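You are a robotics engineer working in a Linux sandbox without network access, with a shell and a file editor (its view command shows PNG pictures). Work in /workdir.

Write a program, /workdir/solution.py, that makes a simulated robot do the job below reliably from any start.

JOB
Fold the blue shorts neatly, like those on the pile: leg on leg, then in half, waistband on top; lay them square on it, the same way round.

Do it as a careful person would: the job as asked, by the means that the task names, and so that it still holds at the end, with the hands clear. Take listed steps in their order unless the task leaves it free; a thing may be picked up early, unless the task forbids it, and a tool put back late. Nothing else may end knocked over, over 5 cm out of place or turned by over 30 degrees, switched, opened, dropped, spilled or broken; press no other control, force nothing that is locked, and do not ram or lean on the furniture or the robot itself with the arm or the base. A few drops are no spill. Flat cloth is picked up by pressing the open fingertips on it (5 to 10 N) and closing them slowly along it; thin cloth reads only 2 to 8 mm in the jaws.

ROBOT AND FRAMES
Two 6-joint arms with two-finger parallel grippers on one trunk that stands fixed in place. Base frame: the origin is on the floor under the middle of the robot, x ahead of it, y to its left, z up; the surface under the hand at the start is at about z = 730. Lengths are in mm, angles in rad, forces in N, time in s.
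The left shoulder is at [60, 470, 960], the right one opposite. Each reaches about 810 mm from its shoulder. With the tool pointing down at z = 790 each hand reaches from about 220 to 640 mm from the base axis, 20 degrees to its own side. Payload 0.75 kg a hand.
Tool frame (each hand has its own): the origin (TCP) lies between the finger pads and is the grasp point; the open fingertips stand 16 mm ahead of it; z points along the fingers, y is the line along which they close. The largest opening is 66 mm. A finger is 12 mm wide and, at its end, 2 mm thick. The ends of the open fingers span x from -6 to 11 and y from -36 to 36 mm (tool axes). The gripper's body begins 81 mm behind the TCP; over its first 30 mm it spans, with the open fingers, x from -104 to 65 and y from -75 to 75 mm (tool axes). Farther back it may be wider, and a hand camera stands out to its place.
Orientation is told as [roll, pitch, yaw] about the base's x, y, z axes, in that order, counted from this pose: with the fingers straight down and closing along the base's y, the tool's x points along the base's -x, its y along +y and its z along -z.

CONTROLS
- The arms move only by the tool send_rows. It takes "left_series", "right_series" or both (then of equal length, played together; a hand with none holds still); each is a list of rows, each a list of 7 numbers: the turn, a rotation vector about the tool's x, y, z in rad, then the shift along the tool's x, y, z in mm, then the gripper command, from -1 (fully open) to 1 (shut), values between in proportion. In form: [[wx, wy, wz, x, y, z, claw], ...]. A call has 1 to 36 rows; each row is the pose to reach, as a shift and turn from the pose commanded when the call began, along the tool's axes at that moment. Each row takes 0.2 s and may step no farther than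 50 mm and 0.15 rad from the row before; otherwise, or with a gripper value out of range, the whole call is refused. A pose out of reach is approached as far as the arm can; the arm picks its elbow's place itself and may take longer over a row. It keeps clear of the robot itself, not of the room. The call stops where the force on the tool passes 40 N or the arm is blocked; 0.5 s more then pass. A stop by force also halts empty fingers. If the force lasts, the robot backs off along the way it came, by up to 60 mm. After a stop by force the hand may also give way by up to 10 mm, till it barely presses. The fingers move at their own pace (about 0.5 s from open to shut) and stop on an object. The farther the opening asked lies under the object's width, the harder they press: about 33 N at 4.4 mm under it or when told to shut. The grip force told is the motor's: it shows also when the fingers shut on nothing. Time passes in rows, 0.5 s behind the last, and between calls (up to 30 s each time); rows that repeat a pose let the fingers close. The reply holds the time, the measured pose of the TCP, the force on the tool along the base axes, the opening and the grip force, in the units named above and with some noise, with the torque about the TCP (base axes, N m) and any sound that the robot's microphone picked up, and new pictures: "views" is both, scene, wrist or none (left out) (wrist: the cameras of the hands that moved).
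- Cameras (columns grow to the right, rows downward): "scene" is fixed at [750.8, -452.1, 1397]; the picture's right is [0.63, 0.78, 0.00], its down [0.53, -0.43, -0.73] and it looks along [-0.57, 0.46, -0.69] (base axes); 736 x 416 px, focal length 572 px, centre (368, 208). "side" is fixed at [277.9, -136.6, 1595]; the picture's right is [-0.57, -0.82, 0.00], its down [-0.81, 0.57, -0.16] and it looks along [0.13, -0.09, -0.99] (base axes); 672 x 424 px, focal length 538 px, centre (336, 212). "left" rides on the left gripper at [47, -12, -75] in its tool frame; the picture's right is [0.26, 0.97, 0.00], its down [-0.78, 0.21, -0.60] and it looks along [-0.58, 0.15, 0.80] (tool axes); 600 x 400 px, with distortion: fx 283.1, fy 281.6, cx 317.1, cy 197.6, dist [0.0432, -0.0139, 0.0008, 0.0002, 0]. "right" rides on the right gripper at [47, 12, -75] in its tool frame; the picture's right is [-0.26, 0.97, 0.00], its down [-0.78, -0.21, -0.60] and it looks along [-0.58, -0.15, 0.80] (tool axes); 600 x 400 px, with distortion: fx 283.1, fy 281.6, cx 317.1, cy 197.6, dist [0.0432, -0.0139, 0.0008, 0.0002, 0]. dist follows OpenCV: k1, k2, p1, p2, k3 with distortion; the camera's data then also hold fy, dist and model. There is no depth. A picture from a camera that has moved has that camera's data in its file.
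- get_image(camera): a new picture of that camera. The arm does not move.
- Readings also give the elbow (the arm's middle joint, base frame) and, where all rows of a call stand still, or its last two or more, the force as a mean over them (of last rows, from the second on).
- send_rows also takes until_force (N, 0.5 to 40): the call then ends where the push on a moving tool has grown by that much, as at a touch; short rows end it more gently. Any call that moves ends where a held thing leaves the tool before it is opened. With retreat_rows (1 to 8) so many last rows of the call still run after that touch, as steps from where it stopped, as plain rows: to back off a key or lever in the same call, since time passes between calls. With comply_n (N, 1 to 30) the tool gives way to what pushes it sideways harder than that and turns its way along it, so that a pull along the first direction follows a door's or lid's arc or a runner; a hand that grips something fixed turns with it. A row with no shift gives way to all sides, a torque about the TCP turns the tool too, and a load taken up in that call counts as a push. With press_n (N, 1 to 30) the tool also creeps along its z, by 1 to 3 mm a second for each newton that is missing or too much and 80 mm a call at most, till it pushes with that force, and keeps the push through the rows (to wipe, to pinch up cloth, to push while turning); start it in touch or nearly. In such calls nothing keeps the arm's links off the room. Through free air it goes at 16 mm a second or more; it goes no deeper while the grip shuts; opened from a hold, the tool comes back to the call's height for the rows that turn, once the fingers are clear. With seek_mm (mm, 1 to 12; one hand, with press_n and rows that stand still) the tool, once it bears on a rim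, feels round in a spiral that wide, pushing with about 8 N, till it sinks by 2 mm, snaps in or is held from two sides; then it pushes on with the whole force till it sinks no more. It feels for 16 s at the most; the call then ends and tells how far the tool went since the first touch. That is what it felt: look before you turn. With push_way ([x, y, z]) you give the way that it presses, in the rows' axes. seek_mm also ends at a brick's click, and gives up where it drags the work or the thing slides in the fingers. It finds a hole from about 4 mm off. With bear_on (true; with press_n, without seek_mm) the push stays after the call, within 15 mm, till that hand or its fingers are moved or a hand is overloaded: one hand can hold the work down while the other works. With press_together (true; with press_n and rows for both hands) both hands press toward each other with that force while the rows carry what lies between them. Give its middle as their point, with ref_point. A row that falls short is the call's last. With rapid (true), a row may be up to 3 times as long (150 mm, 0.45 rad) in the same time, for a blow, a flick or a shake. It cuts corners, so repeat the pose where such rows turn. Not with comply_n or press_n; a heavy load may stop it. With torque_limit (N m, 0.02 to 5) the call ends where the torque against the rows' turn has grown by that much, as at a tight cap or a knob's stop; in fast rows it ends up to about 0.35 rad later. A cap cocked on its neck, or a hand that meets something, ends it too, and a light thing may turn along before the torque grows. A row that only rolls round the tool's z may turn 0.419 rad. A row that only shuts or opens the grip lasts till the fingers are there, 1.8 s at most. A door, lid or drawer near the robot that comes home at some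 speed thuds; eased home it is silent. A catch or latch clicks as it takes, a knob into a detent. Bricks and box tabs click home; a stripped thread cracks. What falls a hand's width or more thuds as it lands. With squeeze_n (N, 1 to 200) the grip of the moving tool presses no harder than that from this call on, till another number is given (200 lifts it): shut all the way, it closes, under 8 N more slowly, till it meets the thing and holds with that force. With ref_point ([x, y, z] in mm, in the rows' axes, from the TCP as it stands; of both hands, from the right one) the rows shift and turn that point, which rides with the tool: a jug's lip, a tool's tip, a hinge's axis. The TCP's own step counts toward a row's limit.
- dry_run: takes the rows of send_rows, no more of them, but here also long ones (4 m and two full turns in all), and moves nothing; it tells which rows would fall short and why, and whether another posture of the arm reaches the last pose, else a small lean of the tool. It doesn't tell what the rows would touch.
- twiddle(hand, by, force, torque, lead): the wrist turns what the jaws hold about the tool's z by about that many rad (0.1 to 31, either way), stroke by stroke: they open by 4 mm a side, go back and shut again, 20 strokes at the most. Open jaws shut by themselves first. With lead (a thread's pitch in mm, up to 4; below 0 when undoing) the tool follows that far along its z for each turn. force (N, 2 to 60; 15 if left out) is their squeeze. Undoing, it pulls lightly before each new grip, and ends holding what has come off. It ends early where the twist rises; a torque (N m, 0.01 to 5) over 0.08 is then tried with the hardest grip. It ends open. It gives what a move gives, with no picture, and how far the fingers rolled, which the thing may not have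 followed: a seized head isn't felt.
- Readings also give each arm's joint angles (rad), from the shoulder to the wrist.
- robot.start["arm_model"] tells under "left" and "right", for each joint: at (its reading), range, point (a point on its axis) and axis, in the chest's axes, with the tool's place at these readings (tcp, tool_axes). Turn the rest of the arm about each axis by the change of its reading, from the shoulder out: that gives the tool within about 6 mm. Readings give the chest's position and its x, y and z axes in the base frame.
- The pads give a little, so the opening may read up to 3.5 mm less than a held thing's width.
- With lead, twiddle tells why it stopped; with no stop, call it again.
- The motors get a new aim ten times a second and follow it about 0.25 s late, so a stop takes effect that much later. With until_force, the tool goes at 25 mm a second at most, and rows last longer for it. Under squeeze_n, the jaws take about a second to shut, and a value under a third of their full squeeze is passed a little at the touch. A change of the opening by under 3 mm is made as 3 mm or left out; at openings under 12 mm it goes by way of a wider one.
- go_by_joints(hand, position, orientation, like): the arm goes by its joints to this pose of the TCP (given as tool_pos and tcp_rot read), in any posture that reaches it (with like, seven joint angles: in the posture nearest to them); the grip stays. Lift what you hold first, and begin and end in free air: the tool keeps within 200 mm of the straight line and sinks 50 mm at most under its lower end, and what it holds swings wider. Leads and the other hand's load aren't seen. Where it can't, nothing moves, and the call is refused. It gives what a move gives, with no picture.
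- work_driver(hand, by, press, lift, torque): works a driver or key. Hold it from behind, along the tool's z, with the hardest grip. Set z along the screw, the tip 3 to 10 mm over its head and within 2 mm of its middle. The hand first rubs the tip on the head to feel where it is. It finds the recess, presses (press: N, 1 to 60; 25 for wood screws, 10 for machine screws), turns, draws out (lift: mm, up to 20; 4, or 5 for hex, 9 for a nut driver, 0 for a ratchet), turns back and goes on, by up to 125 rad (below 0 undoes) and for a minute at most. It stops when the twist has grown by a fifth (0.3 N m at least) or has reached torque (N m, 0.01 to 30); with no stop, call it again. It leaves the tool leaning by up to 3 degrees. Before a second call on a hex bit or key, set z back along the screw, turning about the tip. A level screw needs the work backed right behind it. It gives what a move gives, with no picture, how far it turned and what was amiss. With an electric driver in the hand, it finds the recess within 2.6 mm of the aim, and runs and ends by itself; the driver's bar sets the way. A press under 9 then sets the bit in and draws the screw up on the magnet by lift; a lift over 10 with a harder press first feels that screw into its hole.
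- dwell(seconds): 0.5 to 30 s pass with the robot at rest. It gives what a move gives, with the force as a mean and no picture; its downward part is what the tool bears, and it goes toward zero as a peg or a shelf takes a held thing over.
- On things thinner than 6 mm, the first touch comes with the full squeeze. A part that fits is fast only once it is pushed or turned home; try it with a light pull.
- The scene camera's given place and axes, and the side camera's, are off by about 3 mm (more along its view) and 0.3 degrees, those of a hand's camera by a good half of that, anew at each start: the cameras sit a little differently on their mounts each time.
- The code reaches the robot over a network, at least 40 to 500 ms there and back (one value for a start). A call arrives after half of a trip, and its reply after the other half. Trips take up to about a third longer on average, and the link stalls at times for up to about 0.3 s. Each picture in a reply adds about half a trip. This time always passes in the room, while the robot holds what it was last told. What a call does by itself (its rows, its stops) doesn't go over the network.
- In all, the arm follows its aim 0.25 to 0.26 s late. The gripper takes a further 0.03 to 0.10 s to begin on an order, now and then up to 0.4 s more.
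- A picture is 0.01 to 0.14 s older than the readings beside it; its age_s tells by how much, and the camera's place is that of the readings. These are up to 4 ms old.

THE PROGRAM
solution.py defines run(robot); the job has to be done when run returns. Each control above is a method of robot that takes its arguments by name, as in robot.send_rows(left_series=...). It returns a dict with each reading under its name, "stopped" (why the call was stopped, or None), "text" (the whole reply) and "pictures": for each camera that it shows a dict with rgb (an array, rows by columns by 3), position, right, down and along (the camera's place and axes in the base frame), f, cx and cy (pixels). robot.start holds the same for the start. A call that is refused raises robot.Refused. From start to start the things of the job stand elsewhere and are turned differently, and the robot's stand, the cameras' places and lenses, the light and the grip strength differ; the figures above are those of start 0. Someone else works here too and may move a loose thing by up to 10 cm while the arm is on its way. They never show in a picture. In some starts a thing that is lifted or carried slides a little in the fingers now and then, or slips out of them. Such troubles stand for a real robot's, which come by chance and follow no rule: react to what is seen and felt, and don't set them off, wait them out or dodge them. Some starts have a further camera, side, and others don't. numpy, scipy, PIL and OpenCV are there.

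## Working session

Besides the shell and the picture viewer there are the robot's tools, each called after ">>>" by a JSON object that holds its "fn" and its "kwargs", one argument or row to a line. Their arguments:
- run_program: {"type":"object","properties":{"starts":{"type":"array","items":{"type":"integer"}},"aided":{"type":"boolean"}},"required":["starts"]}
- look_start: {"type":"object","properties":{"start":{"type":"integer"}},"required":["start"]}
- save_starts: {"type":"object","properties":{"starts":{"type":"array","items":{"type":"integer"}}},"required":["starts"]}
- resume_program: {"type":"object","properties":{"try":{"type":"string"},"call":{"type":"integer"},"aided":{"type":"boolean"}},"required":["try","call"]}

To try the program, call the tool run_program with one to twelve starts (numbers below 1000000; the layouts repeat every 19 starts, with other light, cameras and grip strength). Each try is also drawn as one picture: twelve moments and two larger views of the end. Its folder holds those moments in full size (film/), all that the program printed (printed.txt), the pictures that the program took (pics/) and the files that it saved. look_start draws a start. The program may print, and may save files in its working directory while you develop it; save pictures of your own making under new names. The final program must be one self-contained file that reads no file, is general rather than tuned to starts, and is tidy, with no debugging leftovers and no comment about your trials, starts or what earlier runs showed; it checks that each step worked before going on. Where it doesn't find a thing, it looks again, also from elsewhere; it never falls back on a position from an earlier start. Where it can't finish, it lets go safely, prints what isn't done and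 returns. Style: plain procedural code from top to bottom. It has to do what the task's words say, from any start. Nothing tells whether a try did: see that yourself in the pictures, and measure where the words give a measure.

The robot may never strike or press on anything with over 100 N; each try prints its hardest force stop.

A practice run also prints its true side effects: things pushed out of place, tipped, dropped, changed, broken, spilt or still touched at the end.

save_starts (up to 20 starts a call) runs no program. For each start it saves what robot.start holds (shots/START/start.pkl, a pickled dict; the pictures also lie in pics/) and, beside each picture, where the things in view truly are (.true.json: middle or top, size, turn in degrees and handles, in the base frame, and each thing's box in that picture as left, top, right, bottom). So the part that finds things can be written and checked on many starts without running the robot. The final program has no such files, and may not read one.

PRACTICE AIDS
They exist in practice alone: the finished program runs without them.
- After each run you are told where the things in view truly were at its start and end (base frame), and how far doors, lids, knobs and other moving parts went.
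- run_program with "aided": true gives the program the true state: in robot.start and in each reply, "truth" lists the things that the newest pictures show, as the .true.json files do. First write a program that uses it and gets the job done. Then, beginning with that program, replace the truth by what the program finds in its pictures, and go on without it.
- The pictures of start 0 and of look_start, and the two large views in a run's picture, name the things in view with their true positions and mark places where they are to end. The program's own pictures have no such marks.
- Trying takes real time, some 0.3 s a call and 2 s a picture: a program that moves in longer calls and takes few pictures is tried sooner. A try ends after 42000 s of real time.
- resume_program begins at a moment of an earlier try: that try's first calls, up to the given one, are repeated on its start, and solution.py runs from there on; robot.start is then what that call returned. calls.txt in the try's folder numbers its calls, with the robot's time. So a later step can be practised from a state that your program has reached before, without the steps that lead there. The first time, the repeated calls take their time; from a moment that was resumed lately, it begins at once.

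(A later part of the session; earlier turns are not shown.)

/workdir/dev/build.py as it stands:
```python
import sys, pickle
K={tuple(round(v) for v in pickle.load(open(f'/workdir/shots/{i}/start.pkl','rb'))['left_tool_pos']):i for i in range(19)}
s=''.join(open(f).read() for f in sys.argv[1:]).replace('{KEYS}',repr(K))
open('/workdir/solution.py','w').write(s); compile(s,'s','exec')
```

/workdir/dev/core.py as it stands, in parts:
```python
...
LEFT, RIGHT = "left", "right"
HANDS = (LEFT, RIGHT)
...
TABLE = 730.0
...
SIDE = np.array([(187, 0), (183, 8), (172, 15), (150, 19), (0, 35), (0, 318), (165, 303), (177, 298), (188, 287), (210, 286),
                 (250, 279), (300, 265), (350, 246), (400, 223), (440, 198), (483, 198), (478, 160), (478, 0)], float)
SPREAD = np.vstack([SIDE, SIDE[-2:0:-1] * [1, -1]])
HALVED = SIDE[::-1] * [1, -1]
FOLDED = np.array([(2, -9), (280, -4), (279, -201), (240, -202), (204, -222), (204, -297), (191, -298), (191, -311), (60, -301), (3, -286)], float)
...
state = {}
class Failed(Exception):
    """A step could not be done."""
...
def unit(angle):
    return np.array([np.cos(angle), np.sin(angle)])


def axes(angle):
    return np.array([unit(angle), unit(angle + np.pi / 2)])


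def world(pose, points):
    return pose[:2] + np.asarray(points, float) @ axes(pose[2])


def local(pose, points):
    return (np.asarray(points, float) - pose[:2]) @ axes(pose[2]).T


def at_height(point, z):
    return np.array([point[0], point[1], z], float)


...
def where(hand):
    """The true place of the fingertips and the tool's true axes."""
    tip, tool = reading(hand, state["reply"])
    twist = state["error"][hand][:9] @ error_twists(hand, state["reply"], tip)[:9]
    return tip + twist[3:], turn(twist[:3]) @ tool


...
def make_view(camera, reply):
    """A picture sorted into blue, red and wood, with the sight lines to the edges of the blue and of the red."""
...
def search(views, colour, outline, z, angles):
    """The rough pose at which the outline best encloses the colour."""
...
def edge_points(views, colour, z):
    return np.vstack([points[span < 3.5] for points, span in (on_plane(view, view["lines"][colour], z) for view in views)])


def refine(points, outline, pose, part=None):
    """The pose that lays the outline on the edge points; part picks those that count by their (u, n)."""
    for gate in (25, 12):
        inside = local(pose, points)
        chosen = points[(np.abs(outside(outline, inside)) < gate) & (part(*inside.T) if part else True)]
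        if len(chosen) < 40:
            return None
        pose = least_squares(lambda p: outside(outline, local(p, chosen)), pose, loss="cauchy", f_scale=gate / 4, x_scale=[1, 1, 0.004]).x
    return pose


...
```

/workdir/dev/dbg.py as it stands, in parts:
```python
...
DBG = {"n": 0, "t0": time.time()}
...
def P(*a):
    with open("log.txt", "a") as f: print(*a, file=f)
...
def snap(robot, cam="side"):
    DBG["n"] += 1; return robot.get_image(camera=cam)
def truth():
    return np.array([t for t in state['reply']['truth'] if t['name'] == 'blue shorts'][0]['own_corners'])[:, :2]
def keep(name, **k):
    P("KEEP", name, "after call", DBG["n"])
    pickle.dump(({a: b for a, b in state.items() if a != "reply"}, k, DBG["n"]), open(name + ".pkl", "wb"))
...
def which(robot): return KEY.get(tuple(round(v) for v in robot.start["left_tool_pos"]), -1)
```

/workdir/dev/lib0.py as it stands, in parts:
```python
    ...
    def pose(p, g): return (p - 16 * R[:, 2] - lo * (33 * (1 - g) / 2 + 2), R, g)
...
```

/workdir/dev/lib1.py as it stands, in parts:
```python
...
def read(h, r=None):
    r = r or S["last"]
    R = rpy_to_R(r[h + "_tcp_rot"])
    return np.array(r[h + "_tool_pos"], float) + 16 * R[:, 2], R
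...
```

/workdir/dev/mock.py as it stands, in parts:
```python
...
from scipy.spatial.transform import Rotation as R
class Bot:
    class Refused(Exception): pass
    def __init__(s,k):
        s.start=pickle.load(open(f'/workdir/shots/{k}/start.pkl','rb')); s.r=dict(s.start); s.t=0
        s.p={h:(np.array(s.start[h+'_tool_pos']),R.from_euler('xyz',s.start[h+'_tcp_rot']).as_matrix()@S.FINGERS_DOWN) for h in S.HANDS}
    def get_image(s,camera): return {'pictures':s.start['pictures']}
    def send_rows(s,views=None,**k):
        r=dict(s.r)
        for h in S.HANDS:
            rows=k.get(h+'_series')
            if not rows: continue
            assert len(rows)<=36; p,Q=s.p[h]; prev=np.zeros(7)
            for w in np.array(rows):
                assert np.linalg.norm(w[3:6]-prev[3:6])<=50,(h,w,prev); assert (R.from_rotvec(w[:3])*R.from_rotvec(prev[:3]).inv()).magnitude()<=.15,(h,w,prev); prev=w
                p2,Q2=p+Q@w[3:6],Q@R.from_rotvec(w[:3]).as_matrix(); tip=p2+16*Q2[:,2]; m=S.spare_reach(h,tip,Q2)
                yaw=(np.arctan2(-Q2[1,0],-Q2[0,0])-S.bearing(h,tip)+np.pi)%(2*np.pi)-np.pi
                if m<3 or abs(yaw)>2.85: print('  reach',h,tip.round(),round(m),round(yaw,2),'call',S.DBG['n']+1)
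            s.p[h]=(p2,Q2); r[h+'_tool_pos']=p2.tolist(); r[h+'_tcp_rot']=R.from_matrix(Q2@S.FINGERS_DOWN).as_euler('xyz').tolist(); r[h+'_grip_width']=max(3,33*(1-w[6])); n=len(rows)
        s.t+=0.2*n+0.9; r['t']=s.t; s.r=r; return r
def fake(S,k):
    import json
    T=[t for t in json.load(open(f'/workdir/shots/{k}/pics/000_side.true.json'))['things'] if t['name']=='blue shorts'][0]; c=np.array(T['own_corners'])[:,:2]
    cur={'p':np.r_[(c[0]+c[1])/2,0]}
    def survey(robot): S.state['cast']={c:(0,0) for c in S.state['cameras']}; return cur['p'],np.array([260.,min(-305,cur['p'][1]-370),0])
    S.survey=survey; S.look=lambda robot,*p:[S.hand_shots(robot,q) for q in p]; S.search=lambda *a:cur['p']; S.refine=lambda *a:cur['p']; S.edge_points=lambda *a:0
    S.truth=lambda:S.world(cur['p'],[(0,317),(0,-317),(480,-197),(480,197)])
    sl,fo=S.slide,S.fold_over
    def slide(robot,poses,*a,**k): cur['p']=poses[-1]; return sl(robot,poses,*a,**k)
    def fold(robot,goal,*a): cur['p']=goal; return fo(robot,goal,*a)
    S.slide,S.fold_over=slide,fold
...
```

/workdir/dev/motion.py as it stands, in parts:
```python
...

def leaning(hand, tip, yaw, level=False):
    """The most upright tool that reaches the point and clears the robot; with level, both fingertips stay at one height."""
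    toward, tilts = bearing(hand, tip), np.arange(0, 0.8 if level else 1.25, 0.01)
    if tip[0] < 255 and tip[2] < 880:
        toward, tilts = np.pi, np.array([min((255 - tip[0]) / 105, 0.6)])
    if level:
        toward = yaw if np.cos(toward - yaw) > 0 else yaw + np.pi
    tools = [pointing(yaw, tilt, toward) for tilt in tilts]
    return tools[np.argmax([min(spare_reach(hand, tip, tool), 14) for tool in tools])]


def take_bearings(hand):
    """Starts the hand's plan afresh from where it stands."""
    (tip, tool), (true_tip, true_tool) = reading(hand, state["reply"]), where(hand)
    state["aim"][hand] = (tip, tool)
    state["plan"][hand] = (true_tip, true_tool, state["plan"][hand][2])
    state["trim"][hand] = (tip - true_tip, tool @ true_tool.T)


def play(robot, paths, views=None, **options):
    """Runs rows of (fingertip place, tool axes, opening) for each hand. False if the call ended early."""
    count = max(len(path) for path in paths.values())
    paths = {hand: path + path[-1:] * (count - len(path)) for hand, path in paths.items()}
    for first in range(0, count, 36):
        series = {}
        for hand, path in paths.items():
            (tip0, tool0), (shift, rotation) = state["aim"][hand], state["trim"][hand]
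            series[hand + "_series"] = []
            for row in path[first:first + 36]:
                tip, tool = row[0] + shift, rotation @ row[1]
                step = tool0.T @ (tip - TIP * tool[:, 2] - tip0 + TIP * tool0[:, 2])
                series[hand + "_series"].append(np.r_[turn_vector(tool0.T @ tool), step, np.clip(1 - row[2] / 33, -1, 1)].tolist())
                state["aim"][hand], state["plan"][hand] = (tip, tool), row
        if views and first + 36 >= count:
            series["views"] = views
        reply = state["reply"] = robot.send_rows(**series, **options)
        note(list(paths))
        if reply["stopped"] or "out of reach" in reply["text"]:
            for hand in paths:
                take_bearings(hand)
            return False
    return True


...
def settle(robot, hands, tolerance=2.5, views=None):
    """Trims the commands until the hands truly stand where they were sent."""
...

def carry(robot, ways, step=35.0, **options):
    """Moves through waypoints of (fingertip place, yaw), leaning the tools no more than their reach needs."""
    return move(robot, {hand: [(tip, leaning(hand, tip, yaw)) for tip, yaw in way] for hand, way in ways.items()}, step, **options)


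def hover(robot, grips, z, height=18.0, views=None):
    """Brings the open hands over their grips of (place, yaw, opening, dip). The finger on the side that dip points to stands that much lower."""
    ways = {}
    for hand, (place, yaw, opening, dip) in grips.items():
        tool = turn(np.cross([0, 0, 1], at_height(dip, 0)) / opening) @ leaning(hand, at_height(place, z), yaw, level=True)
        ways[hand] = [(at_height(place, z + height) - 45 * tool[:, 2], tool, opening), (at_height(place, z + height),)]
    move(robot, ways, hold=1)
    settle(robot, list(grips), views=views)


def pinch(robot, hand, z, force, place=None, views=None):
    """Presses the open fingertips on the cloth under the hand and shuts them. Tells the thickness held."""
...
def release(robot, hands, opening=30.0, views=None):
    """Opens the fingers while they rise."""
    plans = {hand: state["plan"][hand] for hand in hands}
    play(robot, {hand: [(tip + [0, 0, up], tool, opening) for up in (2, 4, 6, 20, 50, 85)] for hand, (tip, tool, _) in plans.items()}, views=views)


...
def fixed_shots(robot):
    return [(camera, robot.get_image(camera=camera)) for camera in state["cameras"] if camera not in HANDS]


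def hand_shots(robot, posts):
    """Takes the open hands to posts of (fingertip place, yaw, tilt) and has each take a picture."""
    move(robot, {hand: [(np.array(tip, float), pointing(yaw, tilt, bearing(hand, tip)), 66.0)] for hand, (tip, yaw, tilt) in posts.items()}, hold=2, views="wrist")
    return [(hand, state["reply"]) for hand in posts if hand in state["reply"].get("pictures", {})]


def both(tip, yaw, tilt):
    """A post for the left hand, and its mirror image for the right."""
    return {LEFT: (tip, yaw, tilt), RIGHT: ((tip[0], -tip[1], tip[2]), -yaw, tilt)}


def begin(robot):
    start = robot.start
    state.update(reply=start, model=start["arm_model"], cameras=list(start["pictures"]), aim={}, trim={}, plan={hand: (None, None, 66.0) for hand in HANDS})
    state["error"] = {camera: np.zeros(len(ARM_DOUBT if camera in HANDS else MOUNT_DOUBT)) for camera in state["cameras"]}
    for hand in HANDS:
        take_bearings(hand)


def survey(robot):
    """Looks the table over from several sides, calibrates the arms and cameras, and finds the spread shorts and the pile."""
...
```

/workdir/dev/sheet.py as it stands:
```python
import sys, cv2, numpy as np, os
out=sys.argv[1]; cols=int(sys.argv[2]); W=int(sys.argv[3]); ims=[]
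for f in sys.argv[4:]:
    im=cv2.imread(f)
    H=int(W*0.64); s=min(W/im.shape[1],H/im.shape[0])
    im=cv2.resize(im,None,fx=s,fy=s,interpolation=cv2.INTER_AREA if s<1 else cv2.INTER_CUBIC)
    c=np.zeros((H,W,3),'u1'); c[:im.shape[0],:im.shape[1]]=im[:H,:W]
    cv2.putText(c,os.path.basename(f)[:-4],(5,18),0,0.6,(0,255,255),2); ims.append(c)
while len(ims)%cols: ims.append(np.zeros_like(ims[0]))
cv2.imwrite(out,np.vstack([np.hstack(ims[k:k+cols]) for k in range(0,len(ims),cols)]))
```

View /workdir/pics/s.png

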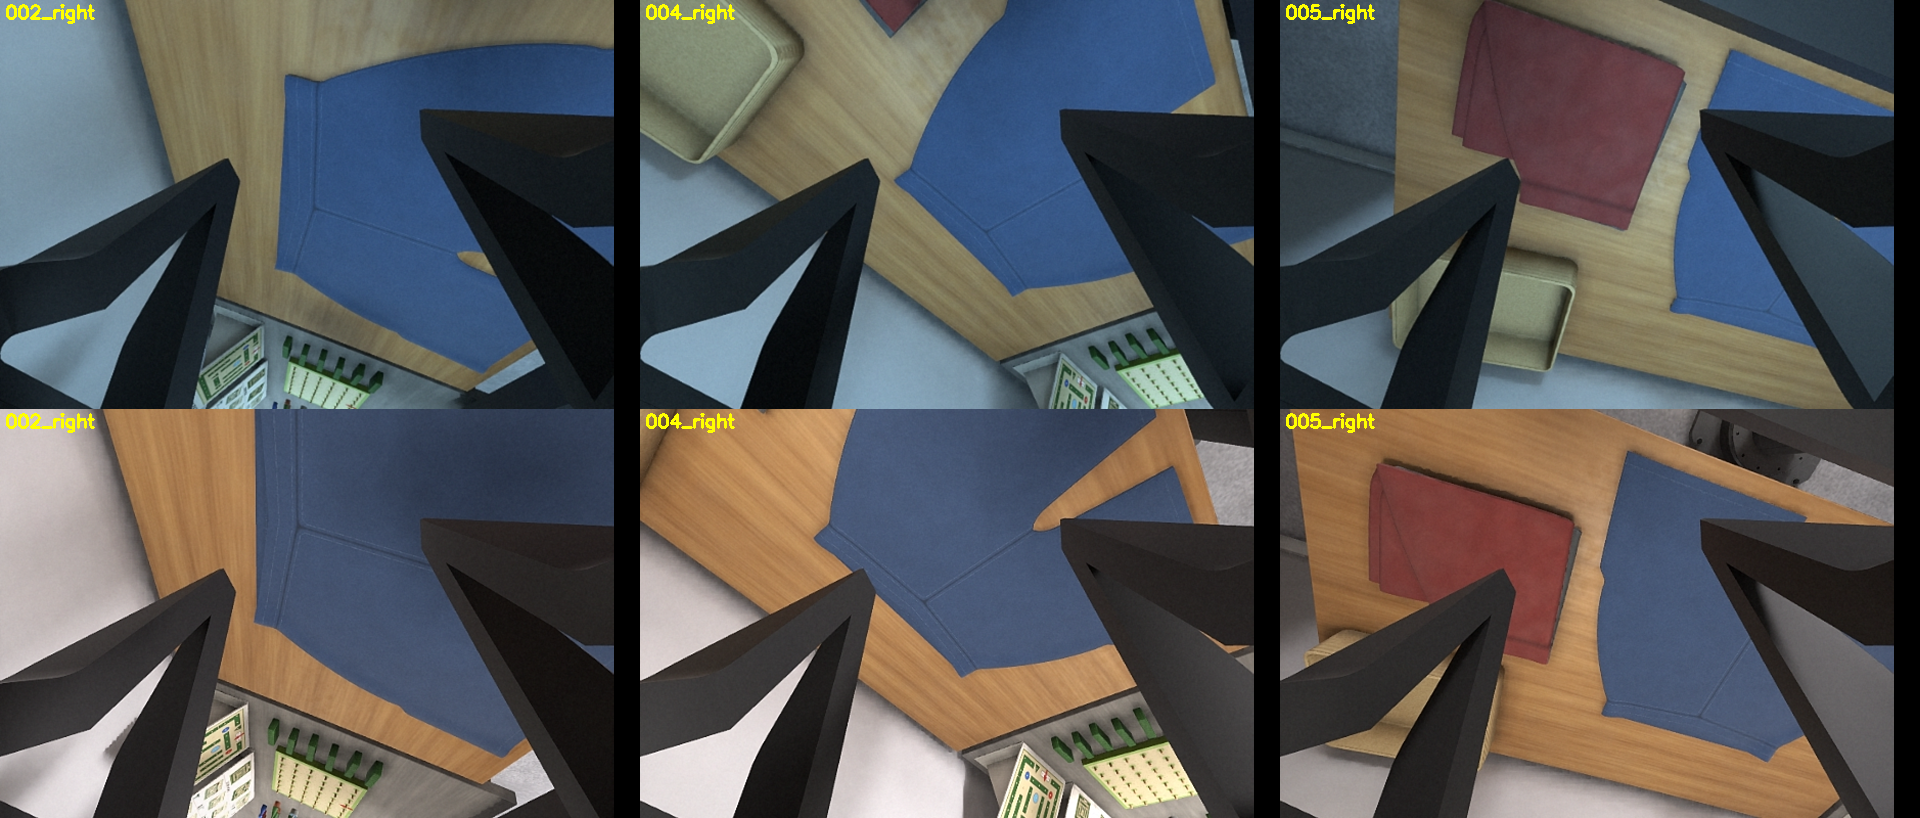

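```bash
cd /workdir && python - <<'E'
s=open('dev/motion.py').read()
s=s.replace('''def leaning(hand, tip, yaw, level=False):''','''def leaning(hand, tip, yaw, level=False, least=0.0):''')
s=s.replace("np.arange(0, 0.8 if level else 1.25, 0.01)","np.arange(least, 0.8 if level else 1.25, 0.01)")
s=s.replace('''def carry(robot, ways, step=35.0, **options):''','''def carry(robot, ways, step=35.0, least=0.0, **options):''')
s=s.replace("leaning(hand, tip, yaw)) for tip, yaw in way]","leaning(hand, tip, yaw, least=least)) for tip, yaw in way]")
s=s.replace("def hover(robot, grips, z, height=18.0, views=None):","def hover(robot, grips, z, height=18.0, least=0.0, views=None):")
s=s.replace("yaw, level=True)","yaw, True, least)")
s=s.replace('''                take_bearings(hand)
            return False
    return True''','''                take_bearings(hand)
            raise Failed("a move ended early: " + (reply["stopped"] or "out of reach"))''')
s=s.replace(" False if the call ended early.","")
open('dev/motion.py','w').write(s)
c=open('dev/core.py').read()
c=c.replace('def refine(points, outline, pose, part=None):','def refine(points, outline, pose, part=None, gates=(25, 12)):').replace('for gate in (25, 12):\n        inside','for gate in gates:\n        inside')
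open('dev/core.py','w').write(c)
E
cat > dev/f3.py <<'E'


def look(robot, *posts):
    shots = [shot for post in posts for shot in hand_shots(robot, post)]
    return [make_view(*shot) for shot in shots + fixed_shots(robot)]


def edge_grip(pose, spot, outward, yaw, opening=44.0, dip=2.0):
    """spot lies on the edge; the outer finger lands 9 mm beside it."""
    way = unit(pose[2] + outward)
    return world(pose, spot) - (opening / 2 - 9) * way, pose[2] + yaw, opening, dip * way


def D(pose): return None if pose is None else pose * [1, 1, 57.3]


def draw_in(robot, shorts, V):
    hover(robot, {hand: edge_grip(shorts, (V["hip"], side * np.interp(V["hip"], SIDE[9:15, 0], SIDE[9:15, 1])), side * np.pi / 2, 0) for hand, side in ((LEFT, 1), (RIGHT, -1))}, TABLE + 2)
    for hand in HANDS:
        pinch(robot, hand, TABLE + 2, 7)
    spots = {hand: local(shorts, where(hand)[0][:2]) for hand in HANDS}
    goal = np.array([V["W"][0] - 478, V["W"][1], 0.0])
    stations = [(shorts + 0.15 * (goal - shorts), V["up"]), (goal + [70, -10, 0], V["up"]), (goal + [25, 0, 0], 0.8 * V["up"]), (goal, 24)]
    carry(robot, {hand: [(at_height(world(pose, spots[hand]), TABLE + up), pose[2]) for pose, up in stations] for hand in HANDS}, 28, hold=1)
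    release(robot, HANDS)
    views = look(robot, both((400, 340, 1000), -1.3, 0.0))
    waist = refine(edge_points(views, "blue", TABLE + 4), SPREAD, goal, lambda u, n: u > 400, (60, 30, 12))
    P("waist", D(waist), world(waist, [(483, 198), (483, -198)]).round().tolist())
    return waist


def fold_waist(robot, waist, V):
    hover(robot, {LEFT: edge_grip(waist, (460, 198), np.pi / 2, 0)}, TABLE + 2)
    pinch(robot, LEFT, TABLE + 2, 7)

    def go(pose, *stations):
        carry(robot, {LEFT: [(at_height(world(pose, (460, n)), TABLE + up), pose[2]) for n, up in stations]}, 28, hold=1, views="both"); snap(robot)

    go(waist, (155, 85), (85, 150), (0, 172))
    go(waist, (-80, 152), (-145, 100), (-172, 55))
    play(robot, {RIGHT: [state["plan"][RIGHT]]}, views="wrist")
    c = truth(); P("B' in waist frame", local(waist, c[2]))
    now = np.r_[c[2] + np.array([-480, 196.5]) @ axes(waist[2]), waist[2]]
    go(now, (-180, 15)); settle(robot, [LEFT])
    release(robot, [LEFT])
    views = look(robot, {LEFT: ((430, 260, 1000), -1.3, 0.0), RIGHT: ((430, -280, 1000), 1.3, 0.0)})
    found = refine(edge_points(views, "blue", TABLE + 5), HALVED, now, lambda u, n: u > 425)
    c = truth(); P("halved waist", D(now), D(found), "B', B in its frame", local(now if found is None else found, c[2:]).round().tolist())
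    return now if found is None else found


def drape(robot, waist, V):
    opening = V["open"]
    grips = {LEFT: edge_grip(waist, (480, -22), 0, -np.pi / 2, opening, V["dip"]), RIGHT: edge_grip(waist, (483, -178), 0, -np.pi / 2, opening, V["dip"])}
    yaws = {LEFT: -np.pi / 2, RIGHT: -np.pi / 2}
    if V["side"]:
        grips[RIGHT], yaws[RIGHT] = edge_grip(waist, (460, -200), -np.pi / 2, 0, opening, V["dip"]), 0.0
    hover(robot, grips, TABLE + 5, least=0.25)
    for hand in (RIGHT, LEFT):
        pinch(robot, hand, TABLE + 5, V["force"], views="wrist")
    first = (where(LEFT)[0] + where(RIGHT)[0])[:2] / 2
    span = np.linalg.norm(where(LEFT)[0] - where(RIGHT)[0]) - (15 if V["side"] else 0)
    spot = np.array(V["spot"])

    def go(*stations, hold=1):
        carry(robot, {hand: [(at_height(middle + sign * span / 2 * np.cos(tilt) * unit(angle + np.pi / 2), TABLE + up + sign * span / 2 * np.sin(tilt)), angle + yaws[hand]) for middle, angle, up, tilt in stations]
                      for hand, sign in ((LEFT, 1), (RIGHT, -1))}, 30, 0.45, hold=hold, views="both"); snap(robot)

    length = 480 - opening + 9
    def at(s, up, tilt=0.0): return world(spot, (s, -100)), spot[2], up, tilt
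    go((first, waist[2], 80, 0), (first - [20, 0], waist[2], 220, 0))
    go((first - [30, 0], waist[2], 350, V["tilt"]), at(240, length + 45, V["tilt"]), hold=4)
    go(at(225, length, V["tilt"]), at(150, length - 40, V["tilt"]), at(40, length - 95, V["tilt"] / 2))
    go(at(5, length - 150), at(0, length - 200))
    r = length - 205
    go(*[at(r * np.sin(a), r * np.cos(a)) for a in (0.3, 0.6, 0.9, 1.2)])
    go(at(length - 195, 22))
    release(robot, HANDS, 40)
    views = look(robot, {LEFT: ((400, 260, 1050), -1.3, 0.0), RIGHT: ((330, -380, 1050), 1.0, 0.0)})
    packet = search(views, "blue", FOLDED, TABLE + 8, spot[2] + np.arange(-0.4, 0.41, 0.04))
    if packet is None:
        raise Failed("no packet")
    packet = refine(edge_points(views, "blue", TABLE + 8), FOLDED, packet)
    P("packet", D(packet), D(spot), local(spot, truth()).round().tolist())
    return packet


def trail(grip, angle, path, held):
    """The angles that the folded shorts take when their held point is drawn along the path."""
    angles = []
    for point in path:
        arm, step = (held - [116, -143]) @ axes(angle), point - grip
        angle, grip = angle + (arm[0] * step[1] - arm[1] * step[0]) / (arm @ arm + 108 ** 2), point
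        angles.append(angle)
    return np.array(angles)


def drag(robot, packet, pile, V):
    s = V["grip"]
    grip = edge_grip(packet, (0, -264), np.pi, np.pi / 2, 58.0, 6.0) if s == 0 else edge_grip(packet, (s, np.interp(s, [3, 60, 191], [-286, -301, -311])), -np.pi / 2, 0, 64.0, 5.0)
    hover(robot, {RIGHT: grip}, TABLE + 8); pinch(robot, RIGHT, TABLE + 8, 10, views="wrist")
    start = where(RIGHT)[0][:2]; held = local(packet, start); end = world(pile, held + [0, -4]); yaw = grip[1] - packet[2]
    shares = np.linspace(0, 1, 31)[1:, None]; side = np.array([start[1] - end[1], end[0] - start[0]])
    paths = [start + shares * (end - start) + bow * 6.75 * shares ** 2 * (1 - shares) * side for bow in np.arange(-0.4, 0.4, 0.01)]
    paths = [p for p in paths if p[8:, 0].max() < end[0] + 135] or [paths[40]]
    path = min(paths, key=lambda p: abs(trail(start, packet[2], p, held)[-1] - pile[2])); angles = trail(start, packet[2], path, held)
    P("path", path[::5].round().tolist(), np.degrees(angles[::5]))
    ups = np.interp(np.arange(30), [0, 2, 15, 22, 29], [30, V["lift"], V["lift"], 56, 48])
    for part in np.split(np.arange(30), 5):
        carry(robot, {RIGHT: [(at_height(path[i], TABLE + ups[i]), angles[i] + yaw) for i in part[1::2]]}, 30, hold=1, views="both"); snap(robot)
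        P("predicted", np.degrees(angles[part[-1]]))
    release(robot, [RIGHT], 40); look(robot, {RIGHT: ((pile[0] + 20, pile[1] - 100, 1100), 0.0, -0.1)})
    P("END in pile frame", local(pile, truth()).round().tolist())
E
cat > dev/e8.py <<'E'


BASE = dict(hip=250, W=(495, 80), up=90, open=56.0, dip=3.0, force=10, side=0, tilt=0.17, spot=(260, 10, 0.45), grip=0, lift=55)
VARIANTS = {4: dict(W=(500, 110), up=35), 1: dict(W=(500, 110), open=64.0, force=13, tilt=0.0, spot=(250, 60, 0.0), grip=118, lift=100),
            3: dict(side=1, tilt=0.25, grip=50, spot=(270, 10, 0.35), lift=60), 0: dict(W=(490, 70), open=48.0, force=8, spot=(300, 20, 0.3)),
            15: dict(W=(490, 70), up=50, open=64.0, dip=5.0, spot=(260, 10, 0.0), grip=110, lift=70), 8: dict(side=1, open=64.0, dip=5.0, force=8, tilt=0.1, spot=(250, 30, 0.6))}


def run(robot):
    V = {**BASE, **VARIANTS[which(robot)]}; P(V); begin(robot)
    try:
        shorts, pile = survey(robot)
        waist = draw_in(robot, shorts, V); keep("drawn", waist=waist, pile=pile)
        waist = fold_waist(robot, waist, V); keep("halved", waist=waist, pile=pile)
        packet = drape(robot, waist, V); keep("packet", packet=packet, pile=pile)
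        drag(robot, packet, pile, V)
    except Failed as e:
        P("FAILED", e); print(e)
E
python - <<'E'
s=open('/workdir/dev/mock.py').read()
s=s[:s.index("    S.survey=survey")]+'''    S.survey=survey; S.look=lambda robot,*p:[S.hand_shots(robot,q) for q in p]; S.edge_points=lambda *a:0
    def refine(pts,o,pose,*a,**k): cur['p']=pose; return pose
    S.refine=refine; S.search=lambda *a:np.array({**S.BASE,**S.VARIANTS[k]}['spot'],float)
    S.truth=lambda:S.world(cur['p'],[(0,317),(0,-317),(480,-197),(480,197)])
k=int(sys.argv[1]); fake(S,k); b=Bot(k); S.run(b); print(k,'ok',round(b.t),S.DBG['n'])
'''
s=s.replace("print('  reach'","(S.DBG['n'],h) in SEEN or SEEN.add((S.DBG['n'],h)) or print('  reach'").replace("class Bot:","SEEN=set(); np.seterr(all='ignore')\nclass Bot:")
open('/workdir/dev/mock.py','w').write(s)
E
python dev/build.py dev/core.py dev/motion.py dev/dbg.py dev/f3.py dev/e8.py; for k in 4 1 3 0 15 8; do python dev/mock.py $k; grep path /tmp/log.txt; done
```

```text
4 ok 100 60
path [[390.0, -232.0], [390.0, -301.0], [404.0, -374.0], [414.0, -445.0], [404.0, -511.0], [357.0, -566.0]] [25.7 29.2 34.8 38.1 35.8 25.4]
1 ok 100 60
path [[368.0, -235.0], [371.0, -296.0], [374.0, -358.0], [377.0, -419.0], [379.0, -481.0], [379.0, -542.0]] [0.  0.4 0.8 1.  1.  0.7]
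3 ok 99 60
path [[409.0, -248.0], [412.0, -331.0], [429.0, -418.0], [443.0, -505.0], [435.0, -586.0], [388.0, -659.0]] [19.8 22.8 27.8 30.3 27.2 16.3]
0 ok 104 60
path [[394.0, -244.0], [393.0, -335.0], [405.0, -429.0], [414.0, -522.0], [403.0, -611.0], [356.0, -692.0]] [18.  24.8 32.1 36.1 34.3 25.1]
15 ok 103 60
path [[370.0, -288.0], [373.0, -371.0], [379.0, -453.0], [383.0, -535.0], [385.0, -618.0], [380.0, -700.0]] [0.2 1.6 3.1 3.9 3.8 2.3]
8 ok 101 60
path [[412.0, -192.0], [405.0, -276.0], [409.0, -362.0], [411.0, -447.0], [396.0, -528.0], [349.0, -600.0]] [33.7 33.8 36.3 37.3 34.1 25. ]
```

```bash
cd /workdir && python - <<'E'
s=open('dev/f3.py').read()
a=s.index("    shares = np.linspace(0, 1, 31)"); b=s.index('    P("path"')
s=s[:a]+'''    t = np.linspace(0, 1, 31)[1:, None]
    paths = [(np.hypot(dx, dy - 100), (1 - t) ** 3 * start + 3 * t * (1 - t) ** 2 * (start + end) / 2 + 3 * t * t * (1 - t) * (end + [dx, dy]) + t ** 3 * end) for dx in range(-300, 301, 20) for dy in range(-140, 101, 20)]
    path = min(paths, key=lambda p: abs(trail(start, packet[2], p[1], held)[-1] - pile[2]) + p[0] / 4000 + max(p[1][12:, 0].max() - end[0] - 135, 0) / 50)[1]; angles = trail(start, packet[2], path, held)
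'''+s[b:]
s=s.replace('P("path", path[::5].round().tolist(), np.degrees(angles[::5]))','P("path", path[4::5].round().tolist(), np.degrees(angles[4::5]))')
open('dev/f3.py','w').write(s)
E
python dev/build.py dev/core.py dev/motion.py dev/dbg.py dev/f3.py dev/e8.py; for k in 4 1 3 0 15 8; do python dev/mock.py $k; grep path /tmp/log.txt; done
```

```text
4 ok 101 60
path [[383.0, -323.0], [396.0, -433.0], [413.0, -532.0], [412.0, -604.0], [375.0, -632.0], [280.0, -598.0]] [28.8 35.4 39.9 39.3 30.   4.8]
1 ok 101 60
path [[370.0, -307.0], [373.0, -378.0], [375.0, -439.0], [377.0, -492.0], [378.0, -542.0], [378.0, -591.0]] [0.3 0.5 0.7 0.7 0.7 0.4]
3 ok 98 60
path [[403.0, -348.0], [416.0, -457.0], [432.0, -553.0], [432.0, -630.0], [397.0, -684.0], [310.0, -709.0]] [21.3 26.2 29.6 28.5 20.   0. ]
  reach right [ 406. -716.  791.] 178 2.85 call 55
0 ok 104 60
path [[385.0, -365.0], [394.0, -509.0], [407.0, -637.0], [404.0, -733.0], [368.0, -776.0], [280.0, -748.0]] [25.2 33.5 38.2 37.5 29.1  5.8]
15 ok 102 60
path [[373.0, -387.0], [379.0, -487.0], [385.0, -574.0], [388.0, -648.0], [384.0, -712.0], [370.0, -766.0]] [ 1.7  3.3  4.4  4.4  3.  -0.4]
8 ok 100 60
path [[399.0, -303.0], [404.0, -435.0], [412.0, -553.0], [407.0, -640.0], [369.0, -678.0], [280.0, -648.0]] [33.1 36.6 39.1 37.5 28.5  4.9]
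```

>>> {"fn": "run_program", "kwargs": {
  "starts": [4,1,3,0,15,8],
  "aided": true
}}

```text
start 4: the program ran to its end; ended at 147 s after 77 calls; force stops 0; side effects: none; picture: runs/012_start4/film.png
truly, at the start (base frame, mm): blue shorts middle [428.0, 40.0, 733.0], its own corners (two of the hem, then the upper outer ends) [[190.0, 357.0, 736.0], [190.0, -277.0, 736.0], [670.0, -158.0, 737.0], [669.0, 235.0, 740.0]], the middle of its top edge [670.0, 40.0, 732.0], 100% lying open; folded red shorts middle [373.0, -480.0, 754.0], turned -88.0 degrees; folded grey shorts middle [366.0, -481.0, 738.0], turned -90.0 degrees
truly, at the end (base frame, mm): blue shorts middle [428.0, -24.0, 746.0], its own corners (two of the hem, then the upper outer ends) [[441.0, 5.0, 731.0], [564.0, -74.0, 732.0], [560.0, -33.0, 748.0], [551.0, -12.0, 788.0]], the middle of its top edge [489.0, 121.0, 743.0], 26% lying open; folded red shorts middle [373.0, -480.0, 754.0], turned -88.0 degrees; folded grey shorts middle [366.0, -481.0, 738.0], turned -90.0 degrees

start 1: the program ran to its end; ended at 57 s after 36 calls; force stops 0; side effects: none; picture: runs/012_start1/film.png
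truly, at the start (base frame, mm): blue shorts middle [420.0, 82.0, 733.0], its own corners (two of the hem, then the upper outer ends) [[181.0, 398.0, 737.0], [183.0, -236.0, 736.0], [662.0, -115.0, 737.0], [660.0, 277.0, 741.0]], the middle of its top edge [662.0, 83.0, 732.0], 100% lying open
truly, at the end (base frame, mm): blue shorts middle [419.0, 94.0, 736.0], its own corners (two of the hem, then the upper outer ends) [[357.0, 421.0, 733.0], [239.0, -231.0, 733.0], [645.0, 50.0, 734.0], [637.0, 62.0, 765.0]], the middle of its top edge [581.0, 214.0, 747.0], 73% lying open; folded red shorts middle [361.0, -463.0, 754.0], turned -93.0 degrees; folded grey shorts middle [353.0, -461.0, 738.0], turned -95.0 degrees; washing basket middle [685.0, -520.0, 767.0], turned -87.0 degrees
a move ended early: out of reach

start 3: the program ran to its end; ended at 114 s after 80 calls; force stops 0; side effects: none; picture: runs/012_start3/film.png
truly, at the start (base frame, mm): blue shorts middle [428.0, -60.0, 733.0], its own corners (two of the hem, then the upper outer ends) [[190.0, 257.0, 736.0], [190.0, -377.0, 736.0], [670.0, -258.0, 737.0], [669.0, 135.0, 740.0]], the middle of its top edge [670.0, -60.0, 732.0], 100% lying open; folded red shorts middle [404.0, -567.0, 754.0], turned -91.0 degrees
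truly, at the end (base frame, mm): blue shorts middle [392.0, -474.0, 762.0], its own corners (two of the hem, then the upper outer ends) [[261.0, -178.0, 731.0], [448.0, -624.0, 763.0], [501.0, -640.0, 773.0], [584.0, -474.0, 731.0]], the middle of its top edge [463.0, -595.0, 770.0], 49% lying open; folded red shorts middle [404.0, -567.0, 754.0], turned -91.0 degrees; folded grey shorts middle [396.0, -566.0, 738.0], turned -94.0 degrees

start 0: the program ran to its end; ended at 151 s after 79 calls; force stops 0; side effects: none; picture: runs/012_start0/film.png
truly, at the start (base frame, mm): blue shorts middle [478.0, -110.0, 733.0], its own corners (two of the hem, then the upper outer ends) [[240.0, 207.0, 736.0], [240.0, -427.0, 736.0], [720.0, -308.0, 737.0], [719.0, 85.0, 740.0]], the middle of its top edge [720.0, -110.0, 732.0], 100% lying open; folded red shorts middle [492.0, -614.0, 754.0], turned -86.0 degrees; folded grey shorts middle [485.0, -614.0, 738.0], turned -89.0 degrees
truly, at the end (base frame, mm): blue shorts middle [432.0, -6.0, 751.0], its own corners (two of the hem, then the upper outer ends) [[383.0, -14.0, 736.0], [493.0, -110.0, 732.0], [382.0, 63.0, 746.0], [583.0, -84.0, 762.0]], the middle of its top edge [541.0, 65.0, 743.0], 23% lying open; short hedge middle [405.0, 445.0, 746.0], turned -92.0 degrees; short hedge middle [457.0, 440.0, 746.0], turned -93.0 degrees; short hedge middle [509.0, 450.0, 746.0], turned -88.0 degrees; folded red shorts middle [492.0, -614.0, 754.0], turned -86.0 degrees; short hedge middle [561.0, 442.0, 746.0], turned -88.0 degrees; folded grey shorts middle [485.0, -614.0, 738.0], turned -89.0 degrees; short hedge middle [613.0, 452.0, 746.0], turned -91.0 degrees

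start 15: the program ran to its end; ended at 139 s after 80 calls; force stops 0; side effects: none; picture: runs/012_start15/film.png
truly, at the start (base frame, mm): blue shorts middle [428.0, -110.0, 733.0], its own corners (two of the hem, then the upper outer ends) [[190.0, 207.0, 736.0], [190.0, -427.0, 736.0], [670.0, -308.0, 737.0], [669.0, 85.0, 740.0]], the middle of its top edge [670.0, -110.0, 732.0], 100% lying open; folded red shorts middle [398.0, -656.0, 754.0], turned -91.0 degrees; folded grey shorts middle [389.0, -656.0, 738.0], turned -93.0 degrees
truly, at the end (base frame, mm): blue shorts middle [397.0, -116.0, 751.0], its own corners (two of the hem, then the upper outer ends) [[377.0, -164.0, 731.0], [468.0, -151.0, 731.0], [506.0, -170.0, 748.0], [513.0, -161.0, 767.0]], the middle of its top edge [504.0, -2.0, 751.0], 24% lying open; short hedge middle [407.0, 440.0, 746.0], turned -93.0 degrees; short hedge middle [355.0, 445.0, 746.0], turned -92.0 degrees; short hedge middle [459.0, 450.0, 746.0], turned -88.0 degrees; folded red shorts middle [398.0, -656.0, 754.0], turned -91.0 degrees; short hedge middle [511.0, 442.0, 746.0], turned -88.0 degrees; folded grey shorts middle [389.0, -656.0, 738.0], turned -93.0 degrees; short hedge middle [563.0, 452.0, 746.0], turned -91.0 degrees; short hedge middle [615.0, 445.0, 746.0], turned -88.0 degrees

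start 8: the program ran to its end; ended at 107 s after 66 calls; force stops 1, the hardest at 54 N; side effects: wash shorts is still touched; picture: runs/012_start8/film.png
truly, at the start (base frame, mm): blue shorts middle [428.0, -10.0, 733.0], its own corners (two of the hem, then the upper outer ends) [[190.0, 307.0, 736.0], [190.0, -327.0, 736.0], [670.0, -208.0, 737.0], [669.0, 185.0, 740.0]], the middle of its top edge [670.0, -10.0, 732.0], 100% lying open; folded red shorts middle [382.0, -509.0, 754.0], turned -86.0 degrees; folded grey shorts middle [375.0, -509.0, 738.0], turned -89.0 degrees
truly, at the end (base frame, mm): blue shorts middle [403.0, -10.0, 745.0], its own corners (two of the hem, then the upper outer ends) [[273.0, 109.0, 732.0], [575.0, -24.0, 735.0], [544.0, 5.0, 746.0], [559.0, 26.0, 767.0]], the middle of its top edge [503.0, -39.0, 742.0], 33% lying open; folded grey shorts middle [375.0, -509.0, 738.0], turned -89.0 degrees; folded red shorts middle [382.0, -509.0, 754.0], turned -86.0 degrees; short hedge middle [407.0, 540.0, 746.0], turned -93.0 degrees; short hedge middle [355.0, 545.0, 746.0], turned -92.0 degrees; short hedge middle [459.0, 550.0, 746.0], turned -88.0 degrees; short hedge middle [511.0, 542.0, 746.0], turned -88.0 degrees
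a move ended early: stopped in row 1 (right hand): the force on the tool passed its limit at 54 N (the readings are from after the stop); the commanded pose is now the measured one
```

```bash
cd /workdir; python dev/sheet.py pics/s.png 5 384 $(ls runs/012_start4/pics/*_side.png | sed -n 3,12p) $(ls runs/012_start15/pics/*_side.png | sed -n 3,12p) $(ls runs/012_start0/pics/*_side.png | sed -n 3,12p); for k in 4 1 3 0 15 8; do echo == $k; grep -E "^(waist|B'|halved|packet|END|FAILED)|TEXT|STOP" runs/012_start$k/log.txt | cut -c1-200; done
```

```text
== 4
waist [ 25.  118.1   0.5] [[506.0, 321.0], [510.0, -75.0]]
B' in waist frame [ 480.3 -181.6]
halved waist [ 25.2 133.    0.5] [ 29.6 128.7   0. ] B', B in its frame [[475.0, -181.0], [469.0, -155.0]]
packet [242.8 -32.4  49. ] [260.   10.   25.8] [[161.0, -83.0], [237.0, -208.0], [251.0, -169.0], [252.0, -146.0]]
END in pile frame [[229.0, 323.0], [348.0, 239.0], [346.0, 280.0], [338.0, 301.0]]
== 1
waist [125.4  53.5  19.6] [[514.0, 402.0], [647.0, 29.0]]
B' in waist frame [ 487.3 -180.2]
halved waist [126.9  71.3  19.6] [134.8  72.8  18.1] B', B in its frame [[478.0, -180.0], [474.0, -166.0]]
      TEXT right hand out of reach, approached as far as the arm can: row 8 (row 8: the arm is stretched; short by 20.0 mm and 0.122 rad)
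FAILED a move ended early: out of reach
== 3
waist [21.9 78.6  0.6] [[503.0, 282.0], [507.0, -114.0]]
B' in waist frame [ 497.1 -184.9]
halved waist [38.9 90.4  0.6] [29.2 77.3  3.1] B', B in its frame [[477.0, -197.0], [481.0, -178.0]]
packet [225.5 -50.   42.4] [270.   10.   20.1] [[48.0, 69.0], [167.0, -259.0], [246.0, -176.0], [258.0, -152.0]]
END in pile frame [[-10.0, 225.0], [188.0, -216.0], [241.0, -231.0], [320.0, -63.0]]
== 0
waist [16.1 78.8  0.6] [[497.0, 282.0], [501.0, -114.0]]
B' in waist frame [ 489.1 -183.9]
halved waist [25.  91.5  0.6] [25.2 89.8  1.6] B', B in its frame [[476.0, -195.0], [465.0, -186.0]]
packet [247.3   5.2  45.1] [300.   20.   17.2] [[69.0, -57.0], [146.0, -181.0], [91.0, 17.0], [239.0, -182.0]]
END in pile frame [[75.0, 449.0], [177.0, 345.0], [80.0, 526.0], [269.0, 364.0]]
== 15
waist [16.5 67.8  0.7] [[497.0, 271.0], [502.0, -125.0]]
B' in waist frame [ 502.5 -184.6]
halved waist [38.8 80.   0.7] [29.8 49.3  5.4] B', B in its frame [[480.0, -195.0], [469.0, -186.0]]
packet [ 222.5 -101.6   38.7] [260.  10.   0.] [[117.0, -174.0], [208.0, -161.0], [246.0, -180.0], [253.0, -171.0]]
END in pile frame [[118.0, 331.0], [209.0, 346.0], [247.0, 328.0], [254.0, 337.0]]
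== 8
waist [19.  85.4  0.1] [[502.0, 284.0], [502.0, -112.0]]
B' in waist frame [ 496.7 -186.4]
halved waist [35.6 95.6  0.1] [35.7 95.   0.8] B', B in its frame [[473.0, -198.0], [474.0, -178.0]]
packet [197.4 100.3  25.2] [250.   30.   34.4] [[64.0, 52.0], [244.0, -222.0], [240.0, -185.0], [256.0, -174.0]]
[66] play t=106.5 real=7619 STOP=stopped in row 1 (right hand): the force on the tool passed its limit at 54 N (the readings are from after the stop); the commanded pose is now the measured one | r [ 
      TEXT stops so far: 1, the hardest at 54 N | stopped in row 1 (right hand): the force on the tool passed its limit at 54 N (the readings are from after the stop); the commanded pose is now the me
FAILED a move ended early: stopped in row 1 (right hand): the force on the tool passed its limit at 54 N (the readings are from after the stop); the commanded pose is now the measured one
```

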